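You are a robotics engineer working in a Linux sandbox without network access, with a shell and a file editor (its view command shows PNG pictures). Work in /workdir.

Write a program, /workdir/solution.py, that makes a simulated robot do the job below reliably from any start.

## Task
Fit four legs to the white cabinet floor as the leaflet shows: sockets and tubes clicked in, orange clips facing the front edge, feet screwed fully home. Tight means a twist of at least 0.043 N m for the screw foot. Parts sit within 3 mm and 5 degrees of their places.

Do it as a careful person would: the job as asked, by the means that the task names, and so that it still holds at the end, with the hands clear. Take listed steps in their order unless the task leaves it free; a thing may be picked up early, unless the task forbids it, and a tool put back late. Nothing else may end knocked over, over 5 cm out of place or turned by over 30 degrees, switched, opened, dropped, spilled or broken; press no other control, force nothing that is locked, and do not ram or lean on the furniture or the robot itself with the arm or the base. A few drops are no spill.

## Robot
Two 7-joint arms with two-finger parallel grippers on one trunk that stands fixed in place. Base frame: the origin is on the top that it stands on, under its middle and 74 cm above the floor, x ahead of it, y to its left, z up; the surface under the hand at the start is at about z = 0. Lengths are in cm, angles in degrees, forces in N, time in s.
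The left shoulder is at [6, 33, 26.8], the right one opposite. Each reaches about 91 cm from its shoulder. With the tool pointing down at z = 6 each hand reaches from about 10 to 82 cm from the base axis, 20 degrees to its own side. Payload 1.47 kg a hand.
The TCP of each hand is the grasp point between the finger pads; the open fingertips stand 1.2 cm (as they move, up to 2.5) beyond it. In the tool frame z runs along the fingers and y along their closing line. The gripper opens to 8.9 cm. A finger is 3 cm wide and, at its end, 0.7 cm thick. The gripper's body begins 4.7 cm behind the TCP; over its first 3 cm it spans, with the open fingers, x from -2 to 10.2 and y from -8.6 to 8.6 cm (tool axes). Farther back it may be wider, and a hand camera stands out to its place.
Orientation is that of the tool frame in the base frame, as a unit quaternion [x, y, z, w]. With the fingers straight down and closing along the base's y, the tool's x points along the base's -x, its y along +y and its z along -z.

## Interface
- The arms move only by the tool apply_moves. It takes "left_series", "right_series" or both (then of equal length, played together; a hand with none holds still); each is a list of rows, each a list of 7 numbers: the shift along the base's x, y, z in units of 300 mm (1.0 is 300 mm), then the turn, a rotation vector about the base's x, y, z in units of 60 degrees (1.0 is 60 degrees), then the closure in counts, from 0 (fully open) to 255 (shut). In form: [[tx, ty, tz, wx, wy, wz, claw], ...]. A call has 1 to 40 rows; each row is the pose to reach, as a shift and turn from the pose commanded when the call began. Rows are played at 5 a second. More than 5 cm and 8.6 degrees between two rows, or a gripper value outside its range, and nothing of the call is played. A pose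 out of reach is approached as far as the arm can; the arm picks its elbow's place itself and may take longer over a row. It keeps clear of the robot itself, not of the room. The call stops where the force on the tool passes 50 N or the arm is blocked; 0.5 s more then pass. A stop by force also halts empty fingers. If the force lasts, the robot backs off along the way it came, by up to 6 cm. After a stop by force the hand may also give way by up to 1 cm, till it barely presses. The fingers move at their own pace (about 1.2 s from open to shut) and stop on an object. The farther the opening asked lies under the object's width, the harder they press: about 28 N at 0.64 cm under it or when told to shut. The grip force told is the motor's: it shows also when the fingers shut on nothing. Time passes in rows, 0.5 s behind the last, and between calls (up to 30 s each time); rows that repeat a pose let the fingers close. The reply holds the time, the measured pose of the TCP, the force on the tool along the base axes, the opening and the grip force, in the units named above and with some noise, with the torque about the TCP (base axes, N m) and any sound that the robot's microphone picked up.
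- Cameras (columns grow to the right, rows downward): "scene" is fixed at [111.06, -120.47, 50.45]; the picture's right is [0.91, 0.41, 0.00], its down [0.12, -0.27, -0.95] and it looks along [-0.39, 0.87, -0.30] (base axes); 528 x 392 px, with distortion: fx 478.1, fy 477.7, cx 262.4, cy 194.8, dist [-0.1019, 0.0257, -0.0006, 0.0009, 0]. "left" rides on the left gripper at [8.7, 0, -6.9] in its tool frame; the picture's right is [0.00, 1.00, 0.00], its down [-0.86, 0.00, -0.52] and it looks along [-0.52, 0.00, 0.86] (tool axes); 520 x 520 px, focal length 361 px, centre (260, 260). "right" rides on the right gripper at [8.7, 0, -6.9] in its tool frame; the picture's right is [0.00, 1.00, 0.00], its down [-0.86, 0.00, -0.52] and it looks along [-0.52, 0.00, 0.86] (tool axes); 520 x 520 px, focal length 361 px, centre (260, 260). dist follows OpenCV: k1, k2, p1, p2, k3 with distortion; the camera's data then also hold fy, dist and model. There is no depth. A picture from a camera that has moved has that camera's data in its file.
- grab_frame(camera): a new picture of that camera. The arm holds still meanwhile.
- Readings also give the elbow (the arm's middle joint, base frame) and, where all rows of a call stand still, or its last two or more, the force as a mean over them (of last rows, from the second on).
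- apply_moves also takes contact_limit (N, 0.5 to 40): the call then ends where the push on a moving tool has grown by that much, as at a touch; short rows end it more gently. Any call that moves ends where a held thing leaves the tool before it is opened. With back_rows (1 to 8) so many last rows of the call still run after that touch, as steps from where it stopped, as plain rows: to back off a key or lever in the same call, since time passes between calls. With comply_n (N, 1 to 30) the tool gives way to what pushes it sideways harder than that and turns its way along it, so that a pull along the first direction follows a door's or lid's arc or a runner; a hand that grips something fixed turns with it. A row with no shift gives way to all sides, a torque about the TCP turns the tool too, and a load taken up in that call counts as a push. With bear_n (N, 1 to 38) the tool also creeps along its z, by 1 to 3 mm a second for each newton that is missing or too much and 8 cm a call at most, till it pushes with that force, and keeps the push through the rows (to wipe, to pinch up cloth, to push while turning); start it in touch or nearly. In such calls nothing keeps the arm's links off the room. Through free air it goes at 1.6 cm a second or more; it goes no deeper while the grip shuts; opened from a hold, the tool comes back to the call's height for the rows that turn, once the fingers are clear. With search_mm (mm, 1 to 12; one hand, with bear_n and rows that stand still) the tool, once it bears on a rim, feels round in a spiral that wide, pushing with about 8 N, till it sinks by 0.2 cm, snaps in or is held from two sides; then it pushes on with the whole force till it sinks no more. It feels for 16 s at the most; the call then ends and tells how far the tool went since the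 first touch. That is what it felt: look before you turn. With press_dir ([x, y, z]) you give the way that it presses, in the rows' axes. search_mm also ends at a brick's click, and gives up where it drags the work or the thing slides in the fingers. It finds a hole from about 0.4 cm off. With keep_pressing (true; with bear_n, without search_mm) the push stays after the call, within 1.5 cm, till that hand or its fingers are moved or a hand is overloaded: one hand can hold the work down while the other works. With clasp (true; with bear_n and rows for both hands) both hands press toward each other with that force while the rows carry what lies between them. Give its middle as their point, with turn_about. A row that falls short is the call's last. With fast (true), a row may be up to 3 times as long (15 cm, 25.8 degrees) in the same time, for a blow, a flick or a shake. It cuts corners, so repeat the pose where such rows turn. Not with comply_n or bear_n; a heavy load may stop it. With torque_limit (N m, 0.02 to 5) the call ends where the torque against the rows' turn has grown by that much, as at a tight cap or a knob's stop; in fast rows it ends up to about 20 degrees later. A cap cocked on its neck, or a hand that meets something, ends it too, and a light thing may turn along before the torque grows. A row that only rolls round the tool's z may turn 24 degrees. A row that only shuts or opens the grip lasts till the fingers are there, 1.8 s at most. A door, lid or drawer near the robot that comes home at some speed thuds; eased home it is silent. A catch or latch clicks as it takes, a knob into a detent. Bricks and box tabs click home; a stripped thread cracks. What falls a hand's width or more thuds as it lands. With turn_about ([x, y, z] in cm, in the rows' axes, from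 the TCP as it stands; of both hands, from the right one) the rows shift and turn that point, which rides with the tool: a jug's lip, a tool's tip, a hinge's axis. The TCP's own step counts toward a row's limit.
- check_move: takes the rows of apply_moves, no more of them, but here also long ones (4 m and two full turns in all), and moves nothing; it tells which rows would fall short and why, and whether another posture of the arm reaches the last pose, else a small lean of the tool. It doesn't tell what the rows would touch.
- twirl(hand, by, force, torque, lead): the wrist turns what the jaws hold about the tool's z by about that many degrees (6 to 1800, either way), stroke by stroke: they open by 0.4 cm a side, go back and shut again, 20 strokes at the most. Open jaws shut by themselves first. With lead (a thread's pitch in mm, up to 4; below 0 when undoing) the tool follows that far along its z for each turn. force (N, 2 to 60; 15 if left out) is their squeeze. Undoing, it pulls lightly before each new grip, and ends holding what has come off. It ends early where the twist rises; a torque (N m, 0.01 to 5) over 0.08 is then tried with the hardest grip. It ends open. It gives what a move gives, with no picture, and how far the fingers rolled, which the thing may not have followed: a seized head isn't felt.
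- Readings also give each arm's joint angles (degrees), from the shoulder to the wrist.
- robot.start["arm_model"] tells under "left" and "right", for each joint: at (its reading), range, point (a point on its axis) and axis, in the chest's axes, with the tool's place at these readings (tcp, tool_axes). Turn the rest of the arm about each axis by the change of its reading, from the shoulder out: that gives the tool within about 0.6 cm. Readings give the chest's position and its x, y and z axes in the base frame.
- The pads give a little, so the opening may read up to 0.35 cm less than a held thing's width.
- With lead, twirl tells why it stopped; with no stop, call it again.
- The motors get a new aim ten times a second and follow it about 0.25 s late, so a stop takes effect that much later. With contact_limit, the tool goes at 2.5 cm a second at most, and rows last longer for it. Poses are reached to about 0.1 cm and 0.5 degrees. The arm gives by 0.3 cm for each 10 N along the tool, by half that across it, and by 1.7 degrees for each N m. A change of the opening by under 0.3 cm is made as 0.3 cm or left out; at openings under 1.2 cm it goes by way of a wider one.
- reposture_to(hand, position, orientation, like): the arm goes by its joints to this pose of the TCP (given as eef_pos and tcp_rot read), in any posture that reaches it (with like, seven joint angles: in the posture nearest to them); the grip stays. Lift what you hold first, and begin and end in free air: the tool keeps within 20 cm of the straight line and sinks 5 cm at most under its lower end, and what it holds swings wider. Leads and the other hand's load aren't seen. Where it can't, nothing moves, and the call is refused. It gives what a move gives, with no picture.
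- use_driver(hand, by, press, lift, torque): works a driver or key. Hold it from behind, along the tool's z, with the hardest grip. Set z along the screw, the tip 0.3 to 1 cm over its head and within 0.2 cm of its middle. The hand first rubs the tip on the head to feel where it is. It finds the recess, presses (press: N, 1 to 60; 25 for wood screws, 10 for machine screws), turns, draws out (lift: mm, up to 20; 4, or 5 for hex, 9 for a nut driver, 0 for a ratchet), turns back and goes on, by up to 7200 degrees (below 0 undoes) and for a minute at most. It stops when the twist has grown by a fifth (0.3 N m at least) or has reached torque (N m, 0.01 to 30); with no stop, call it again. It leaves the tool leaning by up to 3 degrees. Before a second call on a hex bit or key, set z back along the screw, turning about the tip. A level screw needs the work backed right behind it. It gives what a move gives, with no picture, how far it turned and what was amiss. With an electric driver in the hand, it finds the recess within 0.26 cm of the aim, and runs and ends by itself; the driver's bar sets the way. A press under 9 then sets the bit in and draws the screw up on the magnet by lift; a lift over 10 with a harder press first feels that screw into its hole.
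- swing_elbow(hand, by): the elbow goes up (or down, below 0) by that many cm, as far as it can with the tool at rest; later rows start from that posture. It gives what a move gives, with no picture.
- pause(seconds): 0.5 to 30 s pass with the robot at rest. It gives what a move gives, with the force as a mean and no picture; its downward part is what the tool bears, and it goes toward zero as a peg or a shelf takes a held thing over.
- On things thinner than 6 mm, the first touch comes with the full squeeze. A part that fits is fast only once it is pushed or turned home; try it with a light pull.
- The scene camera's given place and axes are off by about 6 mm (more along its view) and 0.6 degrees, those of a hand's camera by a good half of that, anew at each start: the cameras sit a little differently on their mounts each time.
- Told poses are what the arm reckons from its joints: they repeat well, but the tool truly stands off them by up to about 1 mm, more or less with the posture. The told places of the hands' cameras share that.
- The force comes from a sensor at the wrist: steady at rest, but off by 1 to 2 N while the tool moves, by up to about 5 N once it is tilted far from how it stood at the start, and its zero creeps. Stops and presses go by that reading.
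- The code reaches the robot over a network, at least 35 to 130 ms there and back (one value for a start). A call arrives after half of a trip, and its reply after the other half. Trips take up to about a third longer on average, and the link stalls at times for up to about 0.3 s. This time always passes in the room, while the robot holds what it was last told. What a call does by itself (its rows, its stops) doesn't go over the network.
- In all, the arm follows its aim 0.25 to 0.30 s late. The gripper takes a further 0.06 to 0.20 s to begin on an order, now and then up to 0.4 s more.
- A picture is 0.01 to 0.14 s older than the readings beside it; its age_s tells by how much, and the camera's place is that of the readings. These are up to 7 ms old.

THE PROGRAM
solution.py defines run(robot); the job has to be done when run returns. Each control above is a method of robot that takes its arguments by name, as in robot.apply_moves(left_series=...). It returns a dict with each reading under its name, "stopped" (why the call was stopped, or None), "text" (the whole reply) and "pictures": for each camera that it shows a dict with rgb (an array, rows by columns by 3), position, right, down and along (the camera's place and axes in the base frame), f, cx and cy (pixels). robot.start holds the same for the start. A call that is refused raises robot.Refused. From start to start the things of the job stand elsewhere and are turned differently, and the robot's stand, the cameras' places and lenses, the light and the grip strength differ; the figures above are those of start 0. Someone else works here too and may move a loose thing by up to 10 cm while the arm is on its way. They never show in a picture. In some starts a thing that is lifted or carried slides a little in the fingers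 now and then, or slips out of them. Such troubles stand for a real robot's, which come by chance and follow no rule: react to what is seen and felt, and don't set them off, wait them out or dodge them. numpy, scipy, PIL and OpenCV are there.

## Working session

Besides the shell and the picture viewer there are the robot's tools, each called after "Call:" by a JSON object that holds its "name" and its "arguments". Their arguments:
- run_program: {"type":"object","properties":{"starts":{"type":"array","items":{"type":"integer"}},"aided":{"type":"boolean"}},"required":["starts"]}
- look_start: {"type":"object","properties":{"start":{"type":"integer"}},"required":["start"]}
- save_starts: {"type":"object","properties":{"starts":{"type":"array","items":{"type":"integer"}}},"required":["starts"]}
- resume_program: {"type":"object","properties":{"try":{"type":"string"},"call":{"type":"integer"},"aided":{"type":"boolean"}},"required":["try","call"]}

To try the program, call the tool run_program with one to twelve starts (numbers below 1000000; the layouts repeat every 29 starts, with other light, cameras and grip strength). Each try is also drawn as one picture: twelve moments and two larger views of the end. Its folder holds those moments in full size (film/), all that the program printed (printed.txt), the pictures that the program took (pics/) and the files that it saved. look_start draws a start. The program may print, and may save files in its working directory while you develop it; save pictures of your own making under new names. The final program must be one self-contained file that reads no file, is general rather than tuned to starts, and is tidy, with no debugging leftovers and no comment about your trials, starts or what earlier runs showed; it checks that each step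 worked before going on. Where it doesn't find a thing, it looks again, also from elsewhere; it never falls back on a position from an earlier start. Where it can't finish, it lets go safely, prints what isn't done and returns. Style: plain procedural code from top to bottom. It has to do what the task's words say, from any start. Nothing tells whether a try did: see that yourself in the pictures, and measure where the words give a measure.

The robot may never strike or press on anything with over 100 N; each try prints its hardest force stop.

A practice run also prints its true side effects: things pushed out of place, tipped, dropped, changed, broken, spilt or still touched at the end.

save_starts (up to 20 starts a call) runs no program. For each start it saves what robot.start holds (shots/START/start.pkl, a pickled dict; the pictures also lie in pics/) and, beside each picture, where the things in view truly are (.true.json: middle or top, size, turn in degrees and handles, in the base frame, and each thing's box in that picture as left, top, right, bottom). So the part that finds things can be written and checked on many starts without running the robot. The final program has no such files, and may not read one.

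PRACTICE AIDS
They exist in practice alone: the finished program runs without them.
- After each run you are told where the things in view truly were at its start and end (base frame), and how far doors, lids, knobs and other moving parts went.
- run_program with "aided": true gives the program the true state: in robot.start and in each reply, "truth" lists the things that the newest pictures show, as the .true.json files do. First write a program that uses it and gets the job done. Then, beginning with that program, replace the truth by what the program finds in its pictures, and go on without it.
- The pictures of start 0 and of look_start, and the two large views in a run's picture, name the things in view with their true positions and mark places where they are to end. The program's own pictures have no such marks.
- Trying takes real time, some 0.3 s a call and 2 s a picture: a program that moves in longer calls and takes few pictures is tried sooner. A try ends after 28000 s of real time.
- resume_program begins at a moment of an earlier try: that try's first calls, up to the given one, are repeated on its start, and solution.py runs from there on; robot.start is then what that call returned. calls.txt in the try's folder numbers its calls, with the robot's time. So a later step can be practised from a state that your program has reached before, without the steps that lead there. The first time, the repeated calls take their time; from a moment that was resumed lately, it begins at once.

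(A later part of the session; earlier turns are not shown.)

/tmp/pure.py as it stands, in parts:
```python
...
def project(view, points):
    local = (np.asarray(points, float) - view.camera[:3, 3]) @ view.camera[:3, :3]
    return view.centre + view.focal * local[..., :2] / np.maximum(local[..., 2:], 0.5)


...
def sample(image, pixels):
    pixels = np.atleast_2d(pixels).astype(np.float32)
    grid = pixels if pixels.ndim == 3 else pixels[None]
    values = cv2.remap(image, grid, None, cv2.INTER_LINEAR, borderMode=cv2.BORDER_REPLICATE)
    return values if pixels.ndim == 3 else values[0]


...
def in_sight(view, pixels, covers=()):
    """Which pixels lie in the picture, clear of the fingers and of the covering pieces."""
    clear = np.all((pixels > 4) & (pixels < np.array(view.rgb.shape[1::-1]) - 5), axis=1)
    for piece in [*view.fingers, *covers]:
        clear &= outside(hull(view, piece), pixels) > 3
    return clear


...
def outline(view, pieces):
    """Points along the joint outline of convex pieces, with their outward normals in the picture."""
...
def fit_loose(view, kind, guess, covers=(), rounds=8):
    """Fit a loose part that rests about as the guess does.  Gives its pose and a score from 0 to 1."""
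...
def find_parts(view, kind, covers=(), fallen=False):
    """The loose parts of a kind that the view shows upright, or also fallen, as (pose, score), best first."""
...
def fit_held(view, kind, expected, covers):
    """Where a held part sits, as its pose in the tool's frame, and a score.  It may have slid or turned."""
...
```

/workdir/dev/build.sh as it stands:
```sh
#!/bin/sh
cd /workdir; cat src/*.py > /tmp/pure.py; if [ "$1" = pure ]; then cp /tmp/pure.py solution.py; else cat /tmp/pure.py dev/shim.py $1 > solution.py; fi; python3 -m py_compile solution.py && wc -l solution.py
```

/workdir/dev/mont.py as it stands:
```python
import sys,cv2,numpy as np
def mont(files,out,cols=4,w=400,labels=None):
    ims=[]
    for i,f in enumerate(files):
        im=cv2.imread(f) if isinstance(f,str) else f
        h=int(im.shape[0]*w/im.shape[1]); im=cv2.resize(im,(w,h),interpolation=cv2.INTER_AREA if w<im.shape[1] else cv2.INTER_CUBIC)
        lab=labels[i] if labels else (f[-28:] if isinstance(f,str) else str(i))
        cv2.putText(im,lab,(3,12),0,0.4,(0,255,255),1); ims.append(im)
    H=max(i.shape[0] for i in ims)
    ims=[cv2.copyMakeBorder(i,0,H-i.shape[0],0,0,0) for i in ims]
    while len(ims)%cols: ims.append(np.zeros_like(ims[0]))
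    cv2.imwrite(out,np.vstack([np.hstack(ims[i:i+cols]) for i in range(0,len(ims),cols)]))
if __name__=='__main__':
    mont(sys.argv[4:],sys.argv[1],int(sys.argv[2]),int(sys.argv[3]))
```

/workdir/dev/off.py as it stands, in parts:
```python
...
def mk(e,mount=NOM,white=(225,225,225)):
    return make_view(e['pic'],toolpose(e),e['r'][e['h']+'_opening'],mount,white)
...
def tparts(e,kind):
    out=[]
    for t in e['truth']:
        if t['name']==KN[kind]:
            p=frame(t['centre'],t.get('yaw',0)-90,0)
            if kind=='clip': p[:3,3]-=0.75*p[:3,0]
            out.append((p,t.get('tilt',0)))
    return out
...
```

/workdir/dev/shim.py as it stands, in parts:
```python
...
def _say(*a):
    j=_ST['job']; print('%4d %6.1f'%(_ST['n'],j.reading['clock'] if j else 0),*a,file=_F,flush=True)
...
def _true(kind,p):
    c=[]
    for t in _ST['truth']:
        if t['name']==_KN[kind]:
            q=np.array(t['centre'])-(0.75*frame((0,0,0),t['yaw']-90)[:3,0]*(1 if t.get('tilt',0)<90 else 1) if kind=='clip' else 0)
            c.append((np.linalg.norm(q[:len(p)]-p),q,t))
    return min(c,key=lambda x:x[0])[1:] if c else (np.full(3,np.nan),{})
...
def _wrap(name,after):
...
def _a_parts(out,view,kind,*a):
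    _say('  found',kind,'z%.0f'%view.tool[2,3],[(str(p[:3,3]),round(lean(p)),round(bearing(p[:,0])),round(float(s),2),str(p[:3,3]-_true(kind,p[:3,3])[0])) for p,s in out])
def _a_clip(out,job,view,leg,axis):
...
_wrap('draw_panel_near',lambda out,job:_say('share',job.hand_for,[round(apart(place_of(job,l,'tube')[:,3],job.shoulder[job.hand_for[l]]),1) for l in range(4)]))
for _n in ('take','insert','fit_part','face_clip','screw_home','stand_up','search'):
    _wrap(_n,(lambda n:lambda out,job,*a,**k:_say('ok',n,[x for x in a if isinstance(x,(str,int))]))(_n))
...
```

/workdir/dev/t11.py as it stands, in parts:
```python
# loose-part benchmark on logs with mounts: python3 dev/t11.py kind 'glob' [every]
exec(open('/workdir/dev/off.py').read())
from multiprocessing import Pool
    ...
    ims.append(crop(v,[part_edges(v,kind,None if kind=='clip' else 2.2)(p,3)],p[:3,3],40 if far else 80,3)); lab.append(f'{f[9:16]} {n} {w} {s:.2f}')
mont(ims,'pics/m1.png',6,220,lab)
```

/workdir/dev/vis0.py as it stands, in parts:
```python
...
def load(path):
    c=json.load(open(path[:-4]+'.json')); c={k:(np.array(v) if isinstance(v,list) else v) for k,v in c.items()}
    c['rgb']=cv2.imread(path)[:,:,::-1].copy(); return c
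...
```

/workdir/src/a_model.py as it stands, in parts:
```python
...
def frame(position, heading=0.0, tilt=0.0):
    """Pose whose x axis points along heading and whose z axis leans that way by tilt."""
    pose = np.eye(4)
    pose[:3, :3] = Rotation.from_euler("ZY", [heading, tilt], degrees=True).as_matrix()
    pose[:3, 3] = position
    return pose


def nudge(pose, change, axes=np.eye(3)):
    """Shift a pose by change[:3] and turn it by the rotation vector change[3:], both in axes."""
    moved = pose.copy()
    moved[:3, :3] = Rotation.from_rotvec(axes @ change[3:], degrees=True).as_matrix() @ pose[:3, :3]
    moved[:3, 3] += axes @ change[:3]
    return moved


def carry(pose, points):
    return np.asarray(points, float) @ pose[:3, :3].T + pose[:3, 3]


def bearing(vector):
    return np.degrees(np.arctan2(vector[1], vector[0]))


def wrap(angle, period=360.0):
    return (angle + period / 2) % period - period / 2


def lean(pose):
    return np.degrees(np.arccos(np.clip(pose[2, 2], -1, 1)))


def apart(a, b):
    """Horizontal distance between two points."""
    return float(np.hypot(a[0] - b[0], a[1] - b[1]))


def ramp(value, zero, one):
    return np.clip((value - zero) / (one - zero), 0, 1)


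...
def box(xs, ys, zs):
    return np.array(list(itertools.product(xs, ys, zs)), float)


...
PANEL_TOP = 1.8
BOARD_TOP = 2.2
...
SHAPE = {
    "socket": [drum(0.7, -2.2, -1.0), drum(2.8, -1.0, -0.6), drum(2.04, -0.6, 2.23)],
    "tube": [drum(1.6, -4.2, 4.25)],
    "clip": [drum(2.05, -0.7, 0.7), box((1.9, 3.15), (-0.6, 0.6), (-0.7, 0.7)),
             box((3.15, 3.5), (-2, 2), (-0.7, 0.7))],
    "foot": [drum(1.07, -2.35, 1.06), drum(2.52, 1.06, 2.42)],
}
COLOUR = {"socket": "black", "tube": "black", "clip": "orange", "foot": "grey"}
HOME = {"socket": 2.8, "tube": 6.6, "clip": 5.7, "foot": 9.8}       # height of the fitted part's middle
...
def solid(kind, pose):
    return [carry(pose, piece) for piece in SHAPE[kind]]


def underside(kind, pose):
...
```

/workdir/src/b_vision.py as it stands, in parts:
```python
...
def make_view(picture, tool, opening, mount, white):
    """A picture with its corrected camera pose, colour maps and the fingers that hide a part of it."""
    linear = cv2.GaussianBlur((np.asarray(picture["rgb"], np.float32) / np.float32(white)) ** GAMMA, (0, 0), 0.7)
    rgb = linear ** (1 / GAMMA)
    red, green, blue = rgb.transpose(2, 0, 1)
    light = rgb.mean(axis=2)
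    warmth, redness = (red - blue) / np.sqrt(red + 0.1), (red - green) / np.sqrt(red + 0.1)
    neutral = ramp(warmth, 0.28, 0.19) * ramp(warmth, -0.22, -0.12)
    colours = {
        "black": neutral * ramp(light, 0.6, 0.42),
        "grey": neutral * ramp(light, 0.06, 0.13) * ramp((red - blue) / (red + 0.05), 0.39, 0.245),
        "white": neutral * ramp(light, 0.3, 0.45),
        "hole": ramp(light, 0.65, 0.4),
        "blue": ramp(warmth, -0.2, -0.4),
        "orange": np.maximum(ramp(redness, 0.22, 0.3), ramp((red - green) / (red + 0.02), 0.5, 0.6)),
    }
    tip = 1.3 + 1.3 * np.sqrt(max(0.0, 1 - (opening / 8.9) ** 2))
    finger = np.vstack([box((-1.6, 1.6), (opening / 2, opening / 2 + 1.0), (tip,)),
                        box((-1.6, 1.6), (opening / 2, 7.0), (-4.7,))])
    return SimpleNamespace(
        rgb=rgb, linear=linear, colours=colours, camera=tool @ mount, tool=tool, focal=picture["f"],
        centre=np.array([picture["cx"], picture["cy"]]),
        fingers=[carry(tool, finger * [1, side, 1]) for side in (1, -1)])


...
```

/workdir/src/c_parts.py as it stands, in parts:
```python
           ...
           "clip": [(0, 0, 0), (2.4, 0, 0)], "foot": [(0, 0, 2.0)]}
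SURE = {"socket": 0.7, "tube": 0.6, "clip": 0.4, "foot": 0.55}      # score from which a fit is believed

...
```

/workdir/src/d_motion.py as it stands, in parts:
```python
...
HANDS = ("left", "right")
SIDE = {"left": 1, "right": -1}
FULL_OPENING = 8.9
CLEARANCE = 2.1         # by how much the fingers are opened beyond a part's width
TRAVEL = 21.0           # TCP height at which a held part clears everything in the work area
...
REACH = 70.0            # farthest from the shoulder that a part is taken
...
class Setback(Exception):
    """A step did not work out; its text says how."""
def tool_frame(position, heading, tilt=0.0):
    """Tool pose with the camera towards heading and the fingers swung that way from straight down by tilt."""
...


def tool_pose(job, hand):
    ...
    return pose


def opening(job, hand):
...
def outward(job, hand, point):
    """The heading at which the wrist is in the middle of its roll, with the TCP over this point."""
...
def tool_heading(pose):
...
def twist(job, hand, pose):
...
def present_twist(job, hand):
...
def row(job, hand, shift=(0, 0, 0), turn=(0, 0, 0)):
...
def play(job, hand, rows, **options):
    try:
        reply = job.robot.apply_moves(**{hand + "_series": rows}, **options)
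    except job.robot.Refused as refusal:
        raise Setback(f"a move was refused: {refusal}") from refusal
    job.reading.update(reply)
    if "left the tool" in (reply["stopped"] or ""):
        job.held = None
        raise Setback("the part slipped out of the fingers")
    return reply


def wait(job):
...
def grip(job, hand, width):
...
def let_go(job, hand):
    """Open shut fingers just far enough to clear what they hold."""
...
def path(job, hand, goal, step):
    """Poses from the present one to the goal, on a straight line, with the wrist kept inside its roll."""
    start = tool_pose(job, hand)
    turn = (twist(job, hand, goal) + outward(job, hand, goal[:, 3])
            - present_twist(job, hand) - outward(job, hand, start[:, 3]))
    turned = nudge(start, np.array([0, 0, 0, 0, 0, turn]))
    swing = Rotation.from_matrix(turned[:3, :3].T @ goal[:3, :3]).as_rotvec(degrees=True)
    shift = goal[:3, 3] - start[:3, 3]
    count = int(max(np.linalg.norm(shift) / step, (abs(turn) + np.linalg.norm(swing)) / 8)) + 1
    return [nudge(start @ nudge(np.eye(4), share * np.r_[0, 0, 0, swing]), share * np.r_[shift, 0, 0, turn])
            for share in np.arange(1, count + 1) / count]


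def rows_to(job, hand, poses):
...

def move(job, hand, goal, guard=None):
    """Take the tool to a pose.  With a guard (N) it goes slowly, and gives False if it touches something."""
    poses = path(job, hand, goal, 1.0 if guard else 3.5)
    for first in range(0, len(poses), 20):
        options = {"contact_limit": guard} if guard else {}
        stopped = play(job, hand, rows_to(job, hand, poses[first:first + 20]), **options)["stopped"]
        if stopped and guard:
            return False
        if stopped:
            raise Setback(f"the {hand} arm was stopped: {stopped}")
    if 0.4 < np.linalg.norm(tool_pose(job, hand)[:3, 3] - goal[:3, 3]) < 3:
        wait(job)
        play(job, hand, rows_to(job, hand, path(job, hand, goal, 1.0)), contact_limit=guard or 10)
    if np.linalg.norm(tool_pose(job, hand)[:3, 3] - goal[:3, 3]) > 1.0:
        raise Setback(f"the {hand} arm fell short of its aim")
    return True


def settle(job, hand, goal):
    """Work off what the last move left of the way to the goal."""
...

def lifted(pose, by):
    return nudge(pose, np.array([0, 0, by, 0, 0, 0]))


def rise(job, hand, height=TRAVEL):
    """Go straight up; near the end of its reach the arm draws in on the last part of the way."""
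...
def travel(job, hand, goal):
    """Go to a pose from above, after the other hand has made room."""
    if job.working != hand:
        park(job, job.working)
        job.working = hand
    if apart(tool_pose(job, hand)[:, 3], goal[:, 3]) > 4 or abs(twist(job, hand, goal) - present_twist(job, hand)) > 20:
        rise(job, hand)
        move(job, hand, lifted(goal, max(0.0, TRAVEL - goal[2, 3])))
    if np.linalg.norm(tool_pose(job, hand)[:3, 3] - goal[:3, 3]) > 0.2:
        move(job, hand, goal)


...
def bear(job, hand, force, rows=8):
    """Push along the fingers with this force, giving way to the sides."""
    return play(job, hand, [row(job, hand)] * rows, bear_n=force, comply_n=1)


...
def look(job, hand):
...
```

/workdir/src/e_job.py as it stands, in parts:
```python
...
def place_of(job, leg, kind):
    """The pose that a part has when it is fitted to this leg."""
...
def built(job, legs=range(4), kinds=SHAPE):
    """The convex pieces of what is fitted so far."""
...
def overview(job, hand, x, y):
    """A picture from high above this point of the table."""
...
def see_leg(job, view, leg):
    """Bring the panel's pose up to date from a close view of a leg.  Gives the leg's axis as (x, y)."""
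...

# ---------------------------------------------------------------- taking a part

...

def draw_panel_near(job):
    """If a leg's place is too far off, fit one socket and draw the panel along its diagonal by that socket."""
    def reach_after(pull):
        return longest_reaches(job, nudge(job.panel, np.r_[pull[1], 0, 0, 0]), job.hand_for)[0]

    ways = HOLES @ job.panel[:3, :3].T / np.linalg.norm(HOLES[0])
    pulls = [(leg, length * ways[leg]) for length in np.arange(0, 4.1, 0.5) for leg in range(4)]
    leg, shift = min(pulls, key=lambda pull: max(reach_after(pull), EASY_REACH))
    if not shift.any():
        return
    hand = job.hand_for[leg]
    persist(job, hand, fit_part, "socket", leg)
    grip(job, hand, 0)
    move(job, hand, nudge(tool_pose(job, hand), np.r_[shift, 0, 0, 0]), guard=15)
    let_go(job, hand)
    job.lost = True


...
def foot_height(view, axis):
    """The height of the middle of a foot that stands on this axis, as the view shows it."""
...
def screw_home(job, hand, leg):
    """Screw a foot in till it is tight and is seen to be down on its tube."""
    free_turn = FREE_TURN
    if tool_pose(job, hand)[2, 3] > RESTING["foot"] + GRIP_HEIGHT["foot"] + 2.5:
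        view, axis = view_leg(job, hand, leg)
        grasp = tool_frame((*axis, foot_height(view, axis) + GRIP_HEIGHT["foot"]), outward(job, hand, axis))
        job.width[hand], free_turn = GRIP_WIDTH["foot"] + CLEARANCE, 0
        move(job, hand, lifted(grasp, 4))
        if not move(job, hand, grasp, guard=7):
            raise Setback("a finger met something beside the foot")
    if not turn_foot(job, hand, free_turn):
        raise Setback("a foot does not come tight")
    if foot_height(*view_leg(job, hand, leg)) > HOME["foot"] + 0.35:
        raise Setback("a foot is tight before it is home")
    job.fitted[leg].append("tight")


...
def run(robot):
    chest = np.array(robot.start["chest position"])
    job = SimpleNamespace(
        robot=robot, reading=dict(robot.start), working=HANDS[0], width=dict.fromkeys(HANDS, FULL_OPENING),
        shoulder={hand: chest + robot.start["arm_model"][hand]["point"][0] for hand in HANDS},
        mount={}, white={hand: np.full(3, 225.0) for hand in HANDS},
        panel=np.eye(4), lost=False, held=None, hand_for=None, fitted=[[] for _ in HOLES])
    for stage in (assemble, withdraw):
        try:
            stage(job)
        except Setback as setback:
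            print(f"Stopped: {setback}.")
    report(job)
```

```bash
cd /workdir; cat > /tmp/v.py <<'E'
exec(open('/workdir/dev/off.py').read())
I=[];O=[]
for f in sorted(glob.glob('runs/022_*/log.pkl')):
    for e in pickle.load(open(f,'rb')):
        if 'take' not in e['tag']: continue
        v=mk(e,e['mount'],e['white'])
        for kind in ('socket','tube'):
            for p,t in tparts(e,kind):
                if apart(p[:,3],v.tool[:,3])<2:
                    P,s=fit_loose(v,kind,p)
                    pts,nor=outline(v,[np.maximum(x,[-np.inf,-np.inf,2.2]) for x in solid(kind,P)]); q=project(v,pts); ok=in_sight(v,q)
                    I.append(sample(v.rgb,(q-2.5*nor)[ok])); O.append(sample(v.rgb,(q+3*nor)[ok]))
I=np.vstack(I);O=np.vstack(O)
im=np.full((600,900,3),255,np.uint8)
for A,c in ((O,(0,140,255)),(I,(0,0,0))):
    for r,g,b in A[::3]:
        cv2.circle(im,(int(r*1000),int(500-(r-b)*1200)),1,c,-1)
for r in np.arange(0,0.9,0.01):
    for w,c in ((0.19,(255,0,0)),(0.28,(255,0,0))): cv2.circle(im,(int(r*1000),int(500-w*np.sqrt(r+.1)*1200)),2,c,-1)
    for w,c in ((0.39,(0,200,0)),(0.245,(0,200,0))): cv2.circle(im,(int(r*1000),int(500-w*(r+.05)*1200)),2,c,-1)
for r in np.arange(0,0.9,0.1): cv2.putText(im,'%.1f'%r,(int(r*1000),590),0,0.4,(0,0,0)); cv2.putText(im,'%.2f'%(r/2),(0,int(500-r*600)),0,0.4,(0,0,0))
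cv2.imwrite('pics/m1.png',im)
E
python3 /tmp/v.py
```

```text
(no output)
```

View /workdir/pics/m1.png

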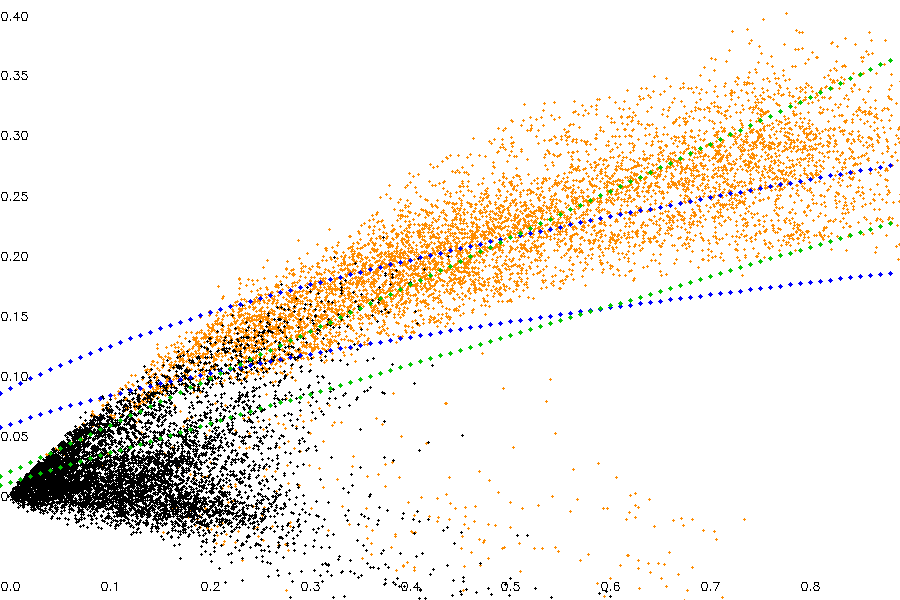

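```bash
cd /workdir; mkp() { cat > /tmp/$1.py <<E
SURE={k:0.3 for k in SURE}
_mv=make_view
def make_view(*a):
    v=_mv(*a); red,green,blue=v.rgb.transpose(2,0,1); light=v.rgb.mean(axis=2)
    v.colours['black']=$2
    return v
E
}
mkp p2 "ramp(red-blue,0.16,0.09)*ramp(blue-red,0.16,0.09)*ramp(light,0.6,0.42)"
mkp p3 "ramp(red-blue,0.18,0.06)*ramp(blue-red,0.16,0.09)*ramp(light,0.6,0.42)"
for k in socket tube; do for p in p2 p3; do echo $k $p; timeout 140 python3 dev/t11.py $k 'runs/022_*/log.pkl' 1 /tmp/$p.py 2>&1 | tail -2; done; done
```

```text
socket p2
far 75 low [0.9  0.91 0.93 0.95 0.95 0.96 0.97 0.97 0.97 0.98] med 1.00 err [0.07 0.13 0.17] dz [-0.18 -0.02  0.24] | false [0.53 0.47 0.37 0.35 0.31]
near 94 low [0.73 0.73 0.74 0.75 0.77 0.77 0.78 0.79 0.8  0.86] med 0.99 err [0.05 0.11 0.17] dz [-0.06 -0.    0.07] | false [0.45 0.44 0.43 0.42 0.42 0.42 0.41 0.41]
socket p3
far 75 low [0.9  0.91 0.93 0.95 0.95 0.96 0.96 0.97 0.97 0.98] med 1.00 err [0.07 0.13 0.17] dz [-0.18 -0.02  0.24] | false [0.52 0.45 0.37 0.34 0.31]
near 94 low [0.79 0.79 0.8  0.8  0.81 0.83 0.83 0.84 0.84 0.86] med 0.99 err [0.05 0.11 0.17] dz [-0.06 -0.    0.07] | false [0.45 0.43 0.43 0.42 0.42 0.41 0.41 0.41]
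tube p2
far 58 low [0.61 0.73 0.73 0.74 0.74 0.76 0.79 0.8  0.81 0.83] med 0.94 err [0.12 0.21 0.25] dz [-0.36  0.27  0.86] | false [0.37 0.33 0.33 0.3 ]
near 80 low [0.64 0.67 0.68 0.71 0.73 0.73 0.73 0.74 0.74 0.75] med 0.85 err [0.09 0.13 0.21] dz [-0.2  -0.1  -0.02] | false []
tube p3
far 58 low [0.62 0.71 0.72 0.73 0.75 0.76 0.79 0.8  0.81 0.84] med 0.94 err [0.12 0.22 0.29] dz [-0.84  0.29  0.87] | false [0.4  0.37 0.33 0.32]
near 80 low [0.65 0.68 0.68 0.7  0.72 0.72 0.74 0.74 0.74 0.75] med 0.85 err [0.09 0.14 0.21] dz [-0.2  -0.1  -0.02] | false []
```

View /workdir/pics/m1.png

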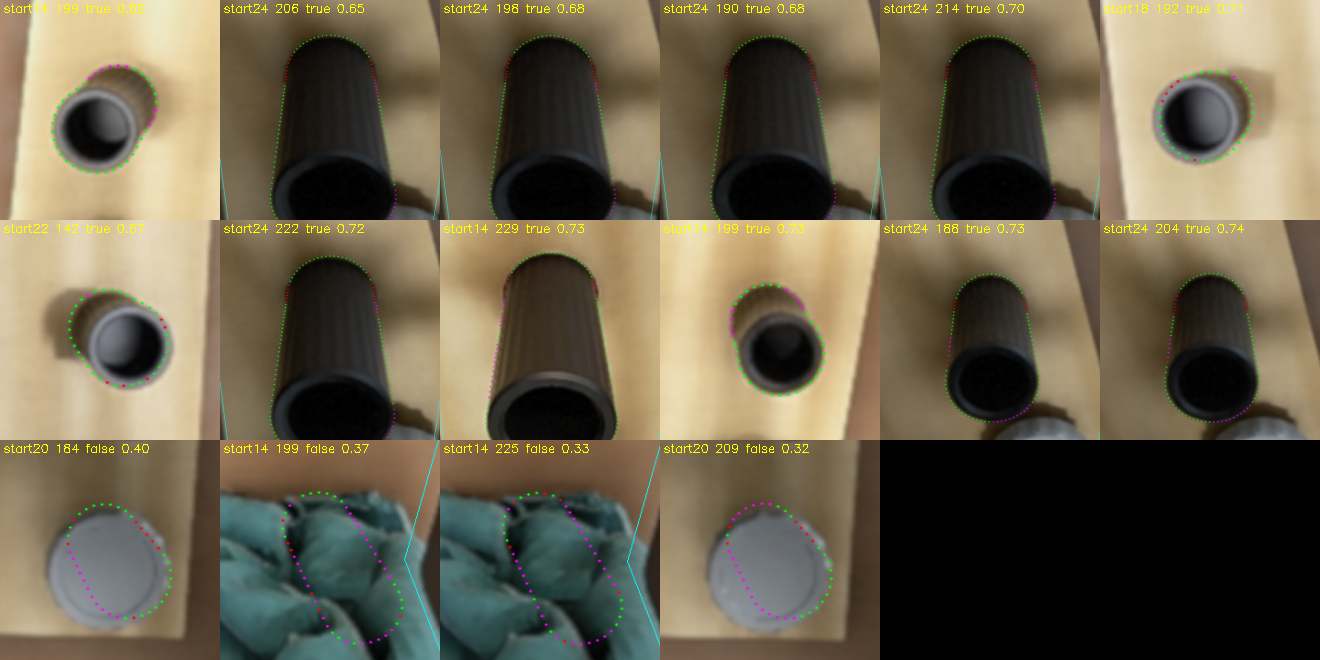

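```bash
cd /workdir; timeout 250 python3 dev/t12.py 'runs/022_*/log.pkl' 2>&1 | tail -4; python3 - <<'E'
p='src/b_vision.py'; s=open(p).read()
s=s.replace('''"black": neutral * ramp(light, 0.6, 0.42),''','''"black": ramp(red - blue, 0.18, 0.06) * ramp(blue - red, 0.16, 0.09) * ramp(light, 0.6, 0.42),''')
open(p,'w').write(s)
p='src/c_parts.py'; s=open(p).read()
s=s.replace('SURE = {"socket": 0.7, "tube": 0.6,','SURE = {"socket": 0.6, "tube": 0.5,')
open(p,'w').write(s)
E
timeout 250 python3 dev/t12.py 'runs/022_*/log.pkl' 2>&1 | tail -4
```

```text
socket 38 none 0 score at truth [0.79 0.8  0.82 0.88 0.9  0.91 0.91 0.91] med 0.93 |x| [0.09 0.09 0.07 0.06 0.06 0.06] |z| [0.07 0.07 0.06 0.06] lean [1. 1. 1. 1.]
tube 35 none 0 score at truth [0.61 0.66 0.68 0.69 0.71 0.72 0.75 0.76] med 0.86 |x| [0.21 0.18 0.17 0.15 0.13 0.13] |z| [0.27 0.19 0.19 0.17] lean [1. 1. 1. 1.]
clip 18 none 0 score at truth [0.67 0.72 0.76 0.81 0.83 0.83 0.84 0.85] med 0.85 |x| [0.18 0.18 0.15 0.15 0.14 0.14] |z| [0.16 0.16 0.16 0.13] lean [1.55 1.41 1.15 1.13]
foot 37 none 0 score at truth [0.5  0.59 0.64 0.69 0.7  0.7  0.75 0.81] med 0.87 |x| [0.73 0.12 0.09 0.07 0.07 0.06] |z| [0.44 0.11 0.11 0.08] lean [1. 1. 1. 1.]
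socket 38 none 0 score at truth [0.8  0.82 0.85 0.91 0.92 0.92 0.92 0.92] med 0.94 |x| [0.09 0.09 0.07 0.06 0.06 0.06] |z| [0.07 0.07 0.06 0.06] lean [1. 1. 1. 1.]
tube 35 none 0 score at truth [0.64 0.67 0.7  0.73 0.75 0.75 0.79 0.79] med 0.89 |x| [0.21 0.18 0.17 0.15 0.13 0.13] |z| [0.27 0.19 0.19 0.17] lean [1. 1. 1. 1.]
clip 18 none 0 score at truth [0.67 0.72 0.76 0.81 0.83 0.83 0.84 0.85] med 0.85 |x| [0.18 0.18 0.15 0.15 0.14 0.14] |z| [0.16 0.16 0.16 0.13] lean [1.55 1.41 1.15 1.13]
foot 37 none 0 score at truth [0.5  0.59 0.64 0.69 0.7  0.7  0.75 0.81] med 0.87 |x| [0.73 0.12 0.09 0.07 0.07 0.06] |z| [0.44 0.11 0.11 0.08] lean [1. 1. 1. 1.]
```

View /workdir/pics/m1.png

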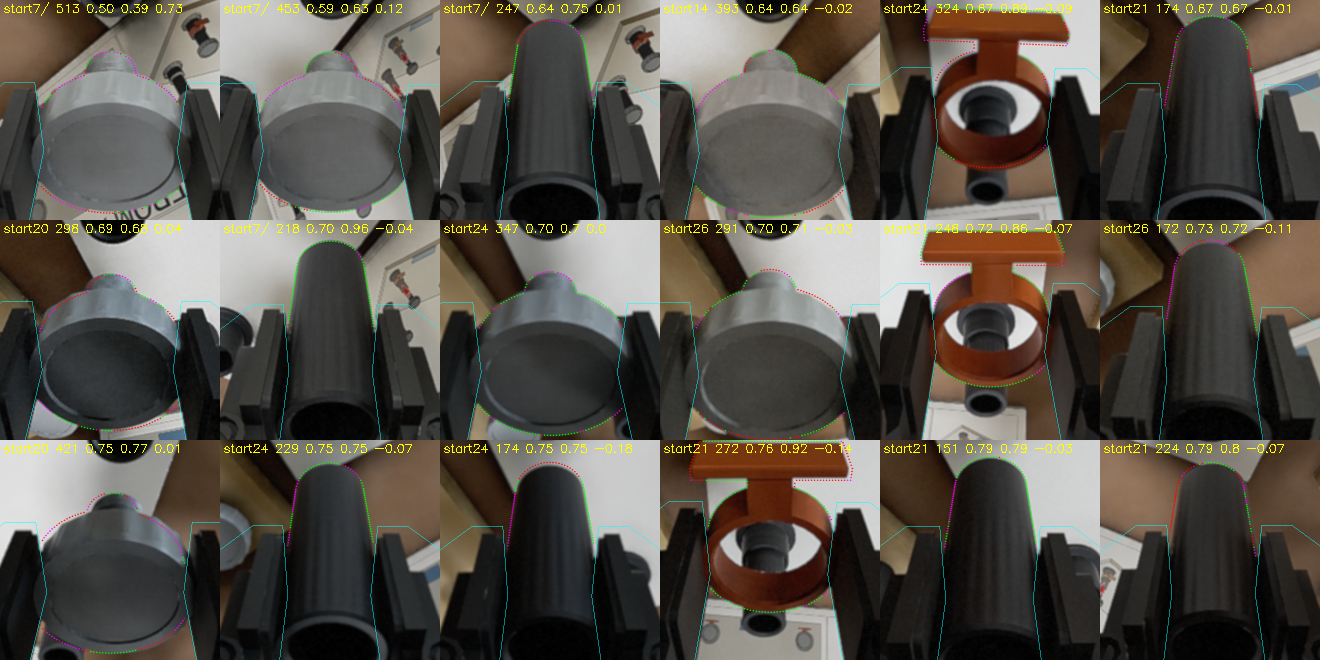

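```bash
cd /workdir; python3 - <<'E'
p='src/e_job.py'; s=open(p).read()
a=s.index('# ---------------------------------------------------------------- taking a part')
b=s.index('def draw_panel_near')
new='''# ---------------------------------------------------------------- choosing a grasp

GRIP_HEIGHT = {"socket": 2.2, "tube": 3.3, "clip": 2.1, "foot": 2.9}        # TCP above an upright part's middle
GRIP_ALONG = {"socket": 2.8, "tube": 2.0, "foot": 1.75}                     # the same along a fallen part's axis
GRIP_WIDTH = {"socket": 4.08, "tube": 3.2, "clip": 4.08, "foot": 5.08}
ENTRY = {"socket": 4.0, "tube": 9.3, "clip": 11.6, "foot": 13.3}    # height of its middle where it meets its place
RESTING = {"socket": 3.7, "tube": 6.7, "clip": 5.7, "foot": 11.0}   # the same once it has slid in
LOOKOUT = {"socket": 9.3, "tube": 14.7, "clip": 18.2, "foot": 16.1}  # the same for a clear view of the place
LAYOVER = {"socket": (30, 105), "tube": (90,), "foot": (67, 95)}    # tilts at which it may be laid down on the way

# The hand as balls in the tool's frame (x, y, z, radius): camera, finger links, body and wrist.
HAND = np.array([[8.2, 0, -7, 2.8], [0, 5.5, -5, 2.2], [0, -5.5, -5, 2.2],
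                 [0, 0, -9.5, 4.2], [0, 0, -14, 4.2], [0, 0, -19, 4.2], [0, 0, -25, 5.5]])
FINGERTIPS = box((-1.5, 1.5), (0,), (2.5,))


def room(job, hand, tools):
    """For each of an array of tool poses, the least margin (cm) to what stands about and to the arm's limits."""
    x, y, z = (tools[:, :3, :3] @ HAND[:, :3].T + tools[:, :3, 3:]).transpose(1, 0, 2)
    leaflet = np.maximum(0.86 * (x + 0.6 * z - 35.5), np.minimum(np.abs(y) - 27, z - 10))
    posts = [np.hypot(np.maximum(np.hypot(x - top[0], y - top[1]) - 2.6, 0), np.maximum(z - top[2], 0))
             for top in job.posts]
    free = (np.min([z - BOARD_TOP, leaflet, *posts], axis=0) - HAND[:, 3]).min(axis=1)
    arm = tools[:, :3, 3] - job.shoulder[hand]
    along = np.sum(arm * tools[:, :3, 2], axis=1)
    stretch = np.hypot(along - 24.7, np.sqrt(np.sum(arm ** 2, axis=1) - along ** 2) - 7.6)
    roll = np.abs(wrap(bearing(tools[:, :3, 1].T) + 90 - bearing(arm.T)))
    return np.min([free, (63 - stretch) / 2, (160 - roll) / 10, 2 - 2 * tools[:, 2, 2] - roll / 200], axis=0)


def clear_of(tool, floor):
    """A tool pose, raised if need be so that the fingertips stay off the floor."""
    return lifted(tool, max(0.0, floor + 0.3 - carry(tool, FINGERTIPS)[:, 2].min()))


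def slanting_grasps(job, hand, kind, part, targets):
    """Ways to take a fallen part across its axis and bring it to one of the target poses, roomiest first."""
    turns = range(0, 360, 30) if lean(part) > 170 else (0, 180) if kind == "tube" else (0,)
    floor = max(0.0, underside(kind, part))
    ways = []
    for turn, side, tilt in itertools.product(turns, (0, 180), range(-25, 71, 5)):
        heading = bearing(part[:, 1]) - 90 + turn
        pose = frame(part[:3, 3], heading, lean(part))
        grasp = clear_of(tool_frame(carry(pose, [0, 0, GRIP_ALONG[kind]]), heading + side, tilt), floor)
        margins = room(job, hand, np.concatenate([[grasp], targets @ np.linalg.inv(pose) @ grasp]))
        ways.append(SimpleNamespace(grasp=grasp, part=pose, target=targets[np.argmax(margins[1:])],
                                    room=min(margins[0], margins[1:].max())))
    return sorted(ways, key=lambda way: -way.room)


def way_for_fallen(job, hand, kind, part, leg):
    """How to take a fallen part: straight to its place, else to a layover on the panel that allows that."""
    places = np.array([frame((*place_of(job, leg, kind)[:2, 3], RESTING[kind]), turn) for turn in range(0, 360, 15)])
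    for way in slanting_grasps(job, hand, kind, part, places)[:8] if hand == job.hand_for[leg] else ():
        if way.room > 1 and reachable(job, hand, way.grasp):
            way.target = None
            return way
    layovers = [rested(kind, frame(job.panel[:3, 3] + [x, y, 0], heading, tilt)) for x, y, heading, tilt
                in itertools.product((-3, 3), (-4, 4), range(0, 360, 30), LAYOVER[kind])]
    onward = np.array([slanting_grasps(job, job.hand_for[leg], kind, pose, places)[0].room for pose in layovers])
    for way in slanting_grasps(job, hand, kind, part, np.array(layovers)[onward >= min(1.8, onward.max() - 0.3)])[:8]:
        if way.room > -0.5 and reachable(job, hand, way.grasp):
            return way
    raise Setback(f"the fallen {kind} lies where it cannot be taken")


def rested(kind, pose):
    """A part's pose, raised or lowered onto the panel."""
    return lifted(pose, PANEL_TOP - underside(kind, pose))


def way_for(job, hand, kind, part, leg):
    """How to take a part: the tool's pose, the part's pose, and the layover if it needs one."""
    if lean(part) > 10:
        return way_for_fallen(job, hand, kind, part, leg)
    point = part[:3, 3] + [0, 0, GRIP_HEIGHT[kind]]
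    heading = outward(job, hand, point)
    if kind == "clip":      # across its ring, clear of its plate
        heading = bearing(part[:, 0]) + min((0, 180), key=lambda turn: max(
            abs(twist(job, hand, tool_frame(pose[:3, 3], bearing(pose[:, 0]) + turn)))
            for pose in (part, place_of(job, leg, kind))))
    return SimpleNamespace(grasp=tool_frame(point, heading), part=frame(part[:3, 3], bearing(part[:, 0])), target=None)


# ---------------------------------------------------------------- taking a part

def loose_parts(job, hand, view, kind, fallen=False):
    """The poses of the parts in view that are not fitted yet and are in the hand's reach, clearest first."""
    legs = [place_of(job, leg, kind) for leg in range(4) if job.fitted[leg]]
    return [pose for pose, _ in find_parts(view, kind, built(job), fallen)
            if apart(pose[:, 3], job.shoulder[hand]) < REACH and all(apart(pose[:, 3], leg[:, 3]) > 3 for leg in legs)]


def note_posts(job, view, part):
    """Note the tops of the legs and of the upright parts near a fallen one, for a slanting hand to keep off."""
    poses = [(kind, pose) for kind in SHAPE for pose, _ in find_parts(view, kind, built(job))
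             if apart(pose[:, 3], part[:, 3]) > 3]
    poses += [(kind, place_of(job, leg, kind)) for leg in range(4) for kind in SHAPE if kind in job.fitted[leg]]
    job.posts = [carry(pose, [0, 0, np.vstack(SHAPE[kind])[:, 2].max()]) for kind, pose in poses]


def search(job, hand, kind):
    """Look for a loose part, first where one has gone astray, then over the hand's side.  Gives its pose, or None."""
    beside = job.shoulder[hand][1] - 8
    spots = [(55, beside), (55, beside - 25 * SIDE[hand]), (45, beside), (64, beside)]
    if job.astray is not None and apart(job.astray, job.shoulder[hand]) < REACH:
        spots.insert(0, job.astray[:2])
    for spot in spots:
        view = overview(job, hand, *spot)
        parts = loose_parts(job, hand, view, kind) if job.astray is None else []
        parts = parts or loose_parts(job, hand, view, kind, fallen=True)
        if parts:
            part = parts[0] if job.astray is None else min(parts, key=lambda pose: apart(pose[:, 3], job.astray))
            if lean(part) > 10 or job.astray is not None:
                note_posts(job, view, part)
            return part
    return None


def take(job, hand, kind, part, leg):
    """Grip a part, looking again on the way down.  Gives the layover if it needs one."""
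    heights = [8.0, 3.4]
    for _ in range(8):
        job.width[hand] = GRIP_WIDTH[kind] + CLEARANCE + 1.2 * (lean(part) > 10)
        travel(job, hand, lifted(way_for(job, hand, kind, part, leg).grasp, heights[0]))
        view = look(job, hand)
        seen = loose_parts(job, hand, view, kind, fallen=lean(part) > 10 or job.astray is not None)
        nearest = min(seen, key=lambda pose: apart(pose[:, 3], part[:, 3]), default=None)
        if nearest is None:
            job.astray = part[:3, 3]
            raise Setback(f"the {kind} is no longer where it was")
        changed = apart(nearest[:, 3], part[:, 3]) > 1.5 or abs(lean(nearest) - lean(part)) > 10
        heights, part = [8.0, 3.4] if changed else heights[1:], nearest
        if not heights:
            break
    way = way_for(job, hand, kind, part, leg)
    travel(job, hand, lifted(way.grasp, 3.4))
    if not move(job, hand, way.grasp, guard=7):
        raise Setback(f"a finger met something beside the {kind}")
    width = grip(job, hand, 0)
    if min(abs(width - known) for known in (GRIP_WIDTH[kind], FLANGE if lean(part) > 170 else np.inf)) > 0.3:
        raise Setback(f"the fingers did not close on the {kind}")
    job.held = SimpleNamespace(kind=kind, width=width, pose=np.linalg.inv(way.grasp) @ way.part)
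    job.astray = None
    rise(job, hand)
    return way.target


def put_down(job, hand, target=None):
    """Set the held part down at a target pose, or else as it hangs from the upright hand on the panel's middle."""
    if target is None:
        spot = job.panel[:3, 3] - [3, 0, 0]
        target = rested(job.held.kind, tool_frame(spot, outward(job, hand, spot)) @ job.held.pose)
    goal = clear_of(target @ np.linalg.inv(job.held.pose), PANEL_TOP)
    travel(job, hand, lifted(goal, 2.5))
    move(job, hand, goal, guard=5)
    let_go(job, hand)
    job.astray = target[:3, 3]
    rise(job, hand)


def fetch(job, hand, kind, leg):
    """Get a part into the hand; one that lies awkwardly or near the other hand comes by way of the panel."""
    for _ in range(4):
        for taker in sorted(HANDS, key=lambda other: other != hand):
            part = search(job, taker, kind)
            if part is not None:
                break
        else:
            raise Setback(f"no loose {kind} was found")
        layover = take(job, taker, kind, part, leg)
        if taker == hand and layover is None:
            return
        put_down(job, taker, layover)
    raise Setback(f"the {kind} does not come to lie so that it can be fitted")


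# ---------------------------------------------------------------- fitting a part

CLIP_LEAD = 1.0         # tightening the foot can only turn a clip clockwise, so it is set this far the other way


def slant(job):
    """The angle between the fingers and the held part's axis."""
    return 180 - lean(job.held.pose)


def aim(job, hand, axis, height, roll):
    """The tool pose that holds the part upright over an axis, with its middle at a height.

    A clip faces the front; with any other part the wrist stands this roll from its middle.
    """
    heading = bearing(job.panel[:, 0]) + CLIP_LEAD
    goal = frame((*axis, height), heading) @ np.linalg.inv(job.held.pose)
    if job.held.kind != "clip":
        heading += outward(job, hand, axis) + roll - tool_heading(goal)
    return frame((*axis, height), heading) @ np.linalg.inv(job.held.pose)


def rolls_for(job, hand, axis):
    """The wrist's rolls at which to try the held part over an axis, one after the other."""
    if slant(job) < 15 or job.held.kind == "clip":
        return [0, 70, -70, 0]
    rolls = np.arange(-150, 151, 15)
    tools = np.array([aim(job, hand, axis, RESTING[job.held.kind], roll) for roll in rolls])
    margins = room(job, hand, tools)
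    return [rolls[i] for i in np.argsort(-margins)[:8] if margins[i] > 0 and reachable(job, hand, tools[i])][:4]


def insert(job, hand, leg):
    """Line the held part up with its place by sight and let it slide in.  Gives whether it did."""
    kind = job.held.kind
    for attempt, roll in enumerate(rolls_for(job, hand, place_of(job, leg, kind)[:2, 3])):
        lookout = aim(job, hand, place_of(job, leg, kind)[:2, 3], LOOKOUT[kind], roll)
        back = 2.5 + 4 * max(0.0, lookout[2, 0])
        travel(job, hand, frame((0, 0, 0)) @ nudge(lookout, np.r_[-back * frame((0, 0, 0), tool_heading(lookout))[:3, 0], 0, 0, 0]))
        view = look(job, hand)
        if abs(opening(job, hand) - job.held.width) > 0.5:
            lose_part(job, hand)
        pose, score = fit_held(view, kind, job.held.pose, built(job) if COLOUR[kind] == "black" else ())
        if score < (0.6 if attempt < 2 else 0.4):
            continue
        job.held.pose = pose
        axis = see_leg(job, view, leg)
        above = aim(job, hand, axis, ENTRY[kind] + 0.4, roll)
        move(job, hand, lifted(above, 1.6))
        if move(job, hand, above, guard=7):
            settle(job, hand, above)
            if slide_in(job, hand) and seat(job, hand, axis):
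                return True
        move(job, hand, lifted(tool_pose(job, hand), max(0.0, above[2, 3] + 2 - tool_pose(job, hand)[2, 3])))
    return False


def slide_in(job, hand):
    """Lower the part with a light push.  Gives whether it went in."""
    kind, height = job.held.kind, np.inf
    wait(job)
    force = max(1.0, 5 + job.reading[hand + "_wrist_force"][2]) if slant(job) > 15 else 5
    for _ in range(5):
        bear(job, hand, force, 30 if kind == "clip" else 14)
        before, height = height, (tool_pose(job, hand) @ job.held.pose)[2, 3]
        if height < RESTING[kind] + 0.2 or height > before - 0.1:
            break
    return height < RESTING[kind] + 0.5


def straddle(job, hand, kind, axis, height):
    """Bring the open fingers straight down around a part whose middle is at this height on an axis."""
    grasp = tool_frame((*axis, height + GRIP_HEIGHT[kind]), outward(job, hand, axis))
    job.width[hand] = GRIP_WIDTH[kind] + CLEARANCE
    travel(job, hand, lifted(grasp, 4))
    if not move(job, hand, grasp, guard=7):
        raise Setback(f"a finger met something beside the {kind}")


def seat(job, hand, axis):
    """Hold the part that has slid in from straight above, and click it home if it is of that sort."""
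    kind = job.held.kind
    if slant(job) > 15 and kind != "clip":
        let_go(job, hand)
        job.astray = axis
        straddle(job, hand, kind, axis, RESTING[kind])
        job.held = SimpleNamespace(kind=kind, width=grip(job, hand, 0), pose=tool_frame((0, 0, GRIP_HEIGHT[kind]), 0))
        job.astray = None
    if kind not in ("socket", "tube"):
        return True
    clicked = any("snap" in bear(job, hand, force)["text"] for force in (12, 18, 22, 25, 28))
    bear(job, hand, 2)
    return clicked


def fit_part(job, hand, kind, leg):
    """Fetch a part and fit it to a leg.  The opened fingers stay around it."""
    if job.held and job.working != hand:
        put_down(job, job.working)
    if not job.held:
        fetch(job, hand, kind, leg)
    if not insert(job, hand, leg):
        job.lost = True
        if slant(job) > 15:
            put_down(job, hand)
        raise Setback(f"the {kind} would not go in")
    job.fitted[leg].append(kind)
    let_go(job, hand)


'''
s=s[:a]+new+s[b:]
s=s.replace('''travel(job, hand, frame((0, 0, 0)) @ nudge(lookout, np.r_[-back * frame((0, 0, 0), tool_heading(lookout))[:3, 0], 0, 0, 0]))''','''travel(job, hand, shifted(lookout, frame((0, 0, 0), tool_heading(lookout))[:3, 0] * -back))''')
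s=s.replace('''        grasp = tool_frame((*axis, foot_height(view, axis) + GRIP_HEIGHT["foot"]), outward(job, hand, axis))
        job.width[hand], free_turn = GRIP_WIDTH["foot"] + CLEARANCE, 0
        move(job, hand, lifted(grasp, 4))
        if not move(job, hand, grasp, guard=7):
            raise Setback("a finger met something beside the foot")
''','''        straddle(job, hand, "foot", axis, foot_height(view, axis))
        free_turn = 0
''')
s=s.replace("nudge(job.panel, np.r_[pull[1], 0, 0, 0])","shifted(job.panel, pull[1])").replace("nudge(tool_pose(job, hand), np.r_[shift, 0, 0, 0])","shifted(tool_pose(job, hand), shift)")
s=s.replace("lost=False, held=None,","lost=False, held=None, astray=None, posts=[],")
open(p,'w').write(s)

p='src/a_model.py'; s=open(p).read()
s=s.replace('''def carry(pose, points):''','''def shifted(pose, shift):
    moved = pose.copy()
    moved[:3, 3] += shift
    return moved


def lifted(pose, by):
    return shifted(pose, [0, 0, by])


def carry(pose, points):''')
s=s.replace('''COLOUR = {''','''FLANGE = 5.6            # a socket's greatest width
COLOUR = {''')
open(p,'w').write(s)

p='src/d_motion.py'; s=open(p).read()
s=s.replace('''def lifted(pose, by):
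    return nudge(pose, np.array([0, 0, by, 0, 0, 0]))


''','')
s=s.replace('''        job.held = None
        raise Setback("the part slipped out of the fingers")
    return reply
''','''        lose_part(job, hand)
    return reply


def lose_part(job, hand):
    job.held, job.astray = None, tool_pose(job, hand)[:3, 3]
    raise Setback("the part slipped out of the fingers")
''')
s=s.replace('''def move(job, hand, goal, guard=None):''','''def reachable(job, hand, goal):
    """Whether the arm can follow the way to a pose, from above."""
    poses = path(job, hand, lifted(goal, max(0.0, TRAVEL - goal[2, 3])), 3.5)
    rows = rows_to(job, hand, [*poses[::-3][::-1], goal])
    return "fall short" not in job.robot.check_move(**{hand + "_series": rows})["text"]


def move(job, hand, goal, guard=None):''')
s=s.replace('''    if apart(tool_pose(job, hand)[:, 3], goal[:, 3]) > 4 or abs(twist(job, hand, goal) - present_twist(job, hand)) > 20:
        rise(job, hand)
        move(job, hand, lifted(goal, max(0.0, TRAVEL - goal[2, 3])))
    if np.linalg.norm(tool_pose(job, hand)[:3, 3] - goal[:3, 3]) > 0.2:
        move(job, hand, goal)
''','''    start = tool_pose(job, hand)
    if apart(start[:, 3], goal[:, 3]) > 4 or turn_between(start, goal) > 20:
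        height = TRAVEL + 8 * (1 + max(start[2, 2], goal[2, 2]))     # a slanting hand needs more
        rise(job, hand, height)
        move(job, hand, lifted(goal, max(0.0, height - goal[2, 3])))
    start = tool_pose(job, hand)
    if np.linalg.norm(start[:3, 3] - goal[:3, 3]) > 0.2 or turn_between(start, goal) > 1:
        move(job, hand, goal)
''')
s=s.replace('''    """Push along the fingers with this force, giving way to the sides."""
    return play(job, hand, [row(job, hand)] * rows, bear_n=force, comply_n=1)''','''    """Push down with this force, giving way to the sides."""
    return play(job, hand, [row(job, hand)] * rows, bear_n=force, comply_n=1, press_dir=[0, 0, -1])''')
open(p,'w').write(s)
p='src/a_model.py'; s=open(p).read()
s=s.replace('''def apart(a, b):''','''def turn_between(a, b):
    return np.degrees(Rotation.from_matrix(a[:3, :3].T @ b[:3, :3]).magnitude())


def apart(a, b):''')
open(p,'w').write(s)

p='dev/shim.py'; s=open(p).read()
s=s.replace("'stand_up',","'put_down','straddle',")
s=s.replace("""str(p[:3,3]-_true(kind,p[:3,3])[0])) for p,s in out])""","""str(p[:3,3]-_true(kind,p[:3,3])[0]),_true(kind,p[:3,3])[1].get('tilt')) for p,s in out])""")
s+='''
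def _tl(T): return 'H%.0f t%.0f'%(wrap(tool_heading(T)),np.degrees(np.arcsin(T[2,0])))
_wrap('way_for_fallen',lambda w,job,hand,kind,part,leg:_say('  way',hand,_tl(w.grasp),w.grasp[:3,3],'room %.1f'%w.room,'direct' if w.target is None else ('layover',w.target[:3,3],round(lean(w.target)),round(bearing(w.target[:,2])),_tl(w.target@np.linalg.inv(w.part)@w.grasp))))
_wrap('rolls_for',lambda r,job,*a:slant(job)>15 and _say('  rolls',[int(x) for x in r],'slant %.0f'%slant(job)))
_wrap('reachable',lambda r,job,hand,goal:r or _say('  unreachable',_tl(goal),goal[:3,3]))
'''
open(p,'w').write(s)
E
cat > dev/drop.py <<'E'
# deliberate drops: open the fingers in mid-air once for the listed (kind, nth take)
import os as _os,re as _re
_START=int(_re.search(r'start(\d+)',_os.getcwd()).group(1)); _RNG=np.random.default_rng(_START+SEED); _CNT={}
_insert0=insert
def insert(job,hand,leg):
    k=job.held.kind; _CNT[k]=_CNT.get(k,0)+1
    if _CNT[k] in DROPS.get(k,()):
        T=tool_pose(job,hand); P=place_of(job,leg,k)[:3,3]; u=_RNG.uniform(0.1,0.9)
        q=T[:3,3]*(1-u)+P*u; q[2]=TRAVEL
        move(job,hand,tool_frame(q,outward(job,hand,q),_RNG.uniform(-12,12)))
        _say('DROP',k,q); job.width[hand]=FULL_OPENING
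        job.reading.update(job.robot.apply_moves(**{hand+'_series':[row(job,hand)]}))
        lose_part(job,hand)
    return _insert0(job,hand,leg)
E
cat > /tmp/x.py <<'E'
SEED=0; DROPS={'socket':(1,4),'tube':(1,4),'foot':(1,3)}
E
cat dev/drop.py >> /tmp/x.py; dev/build.sh /tmp/x.py
```

```text
1335 solution.py
```

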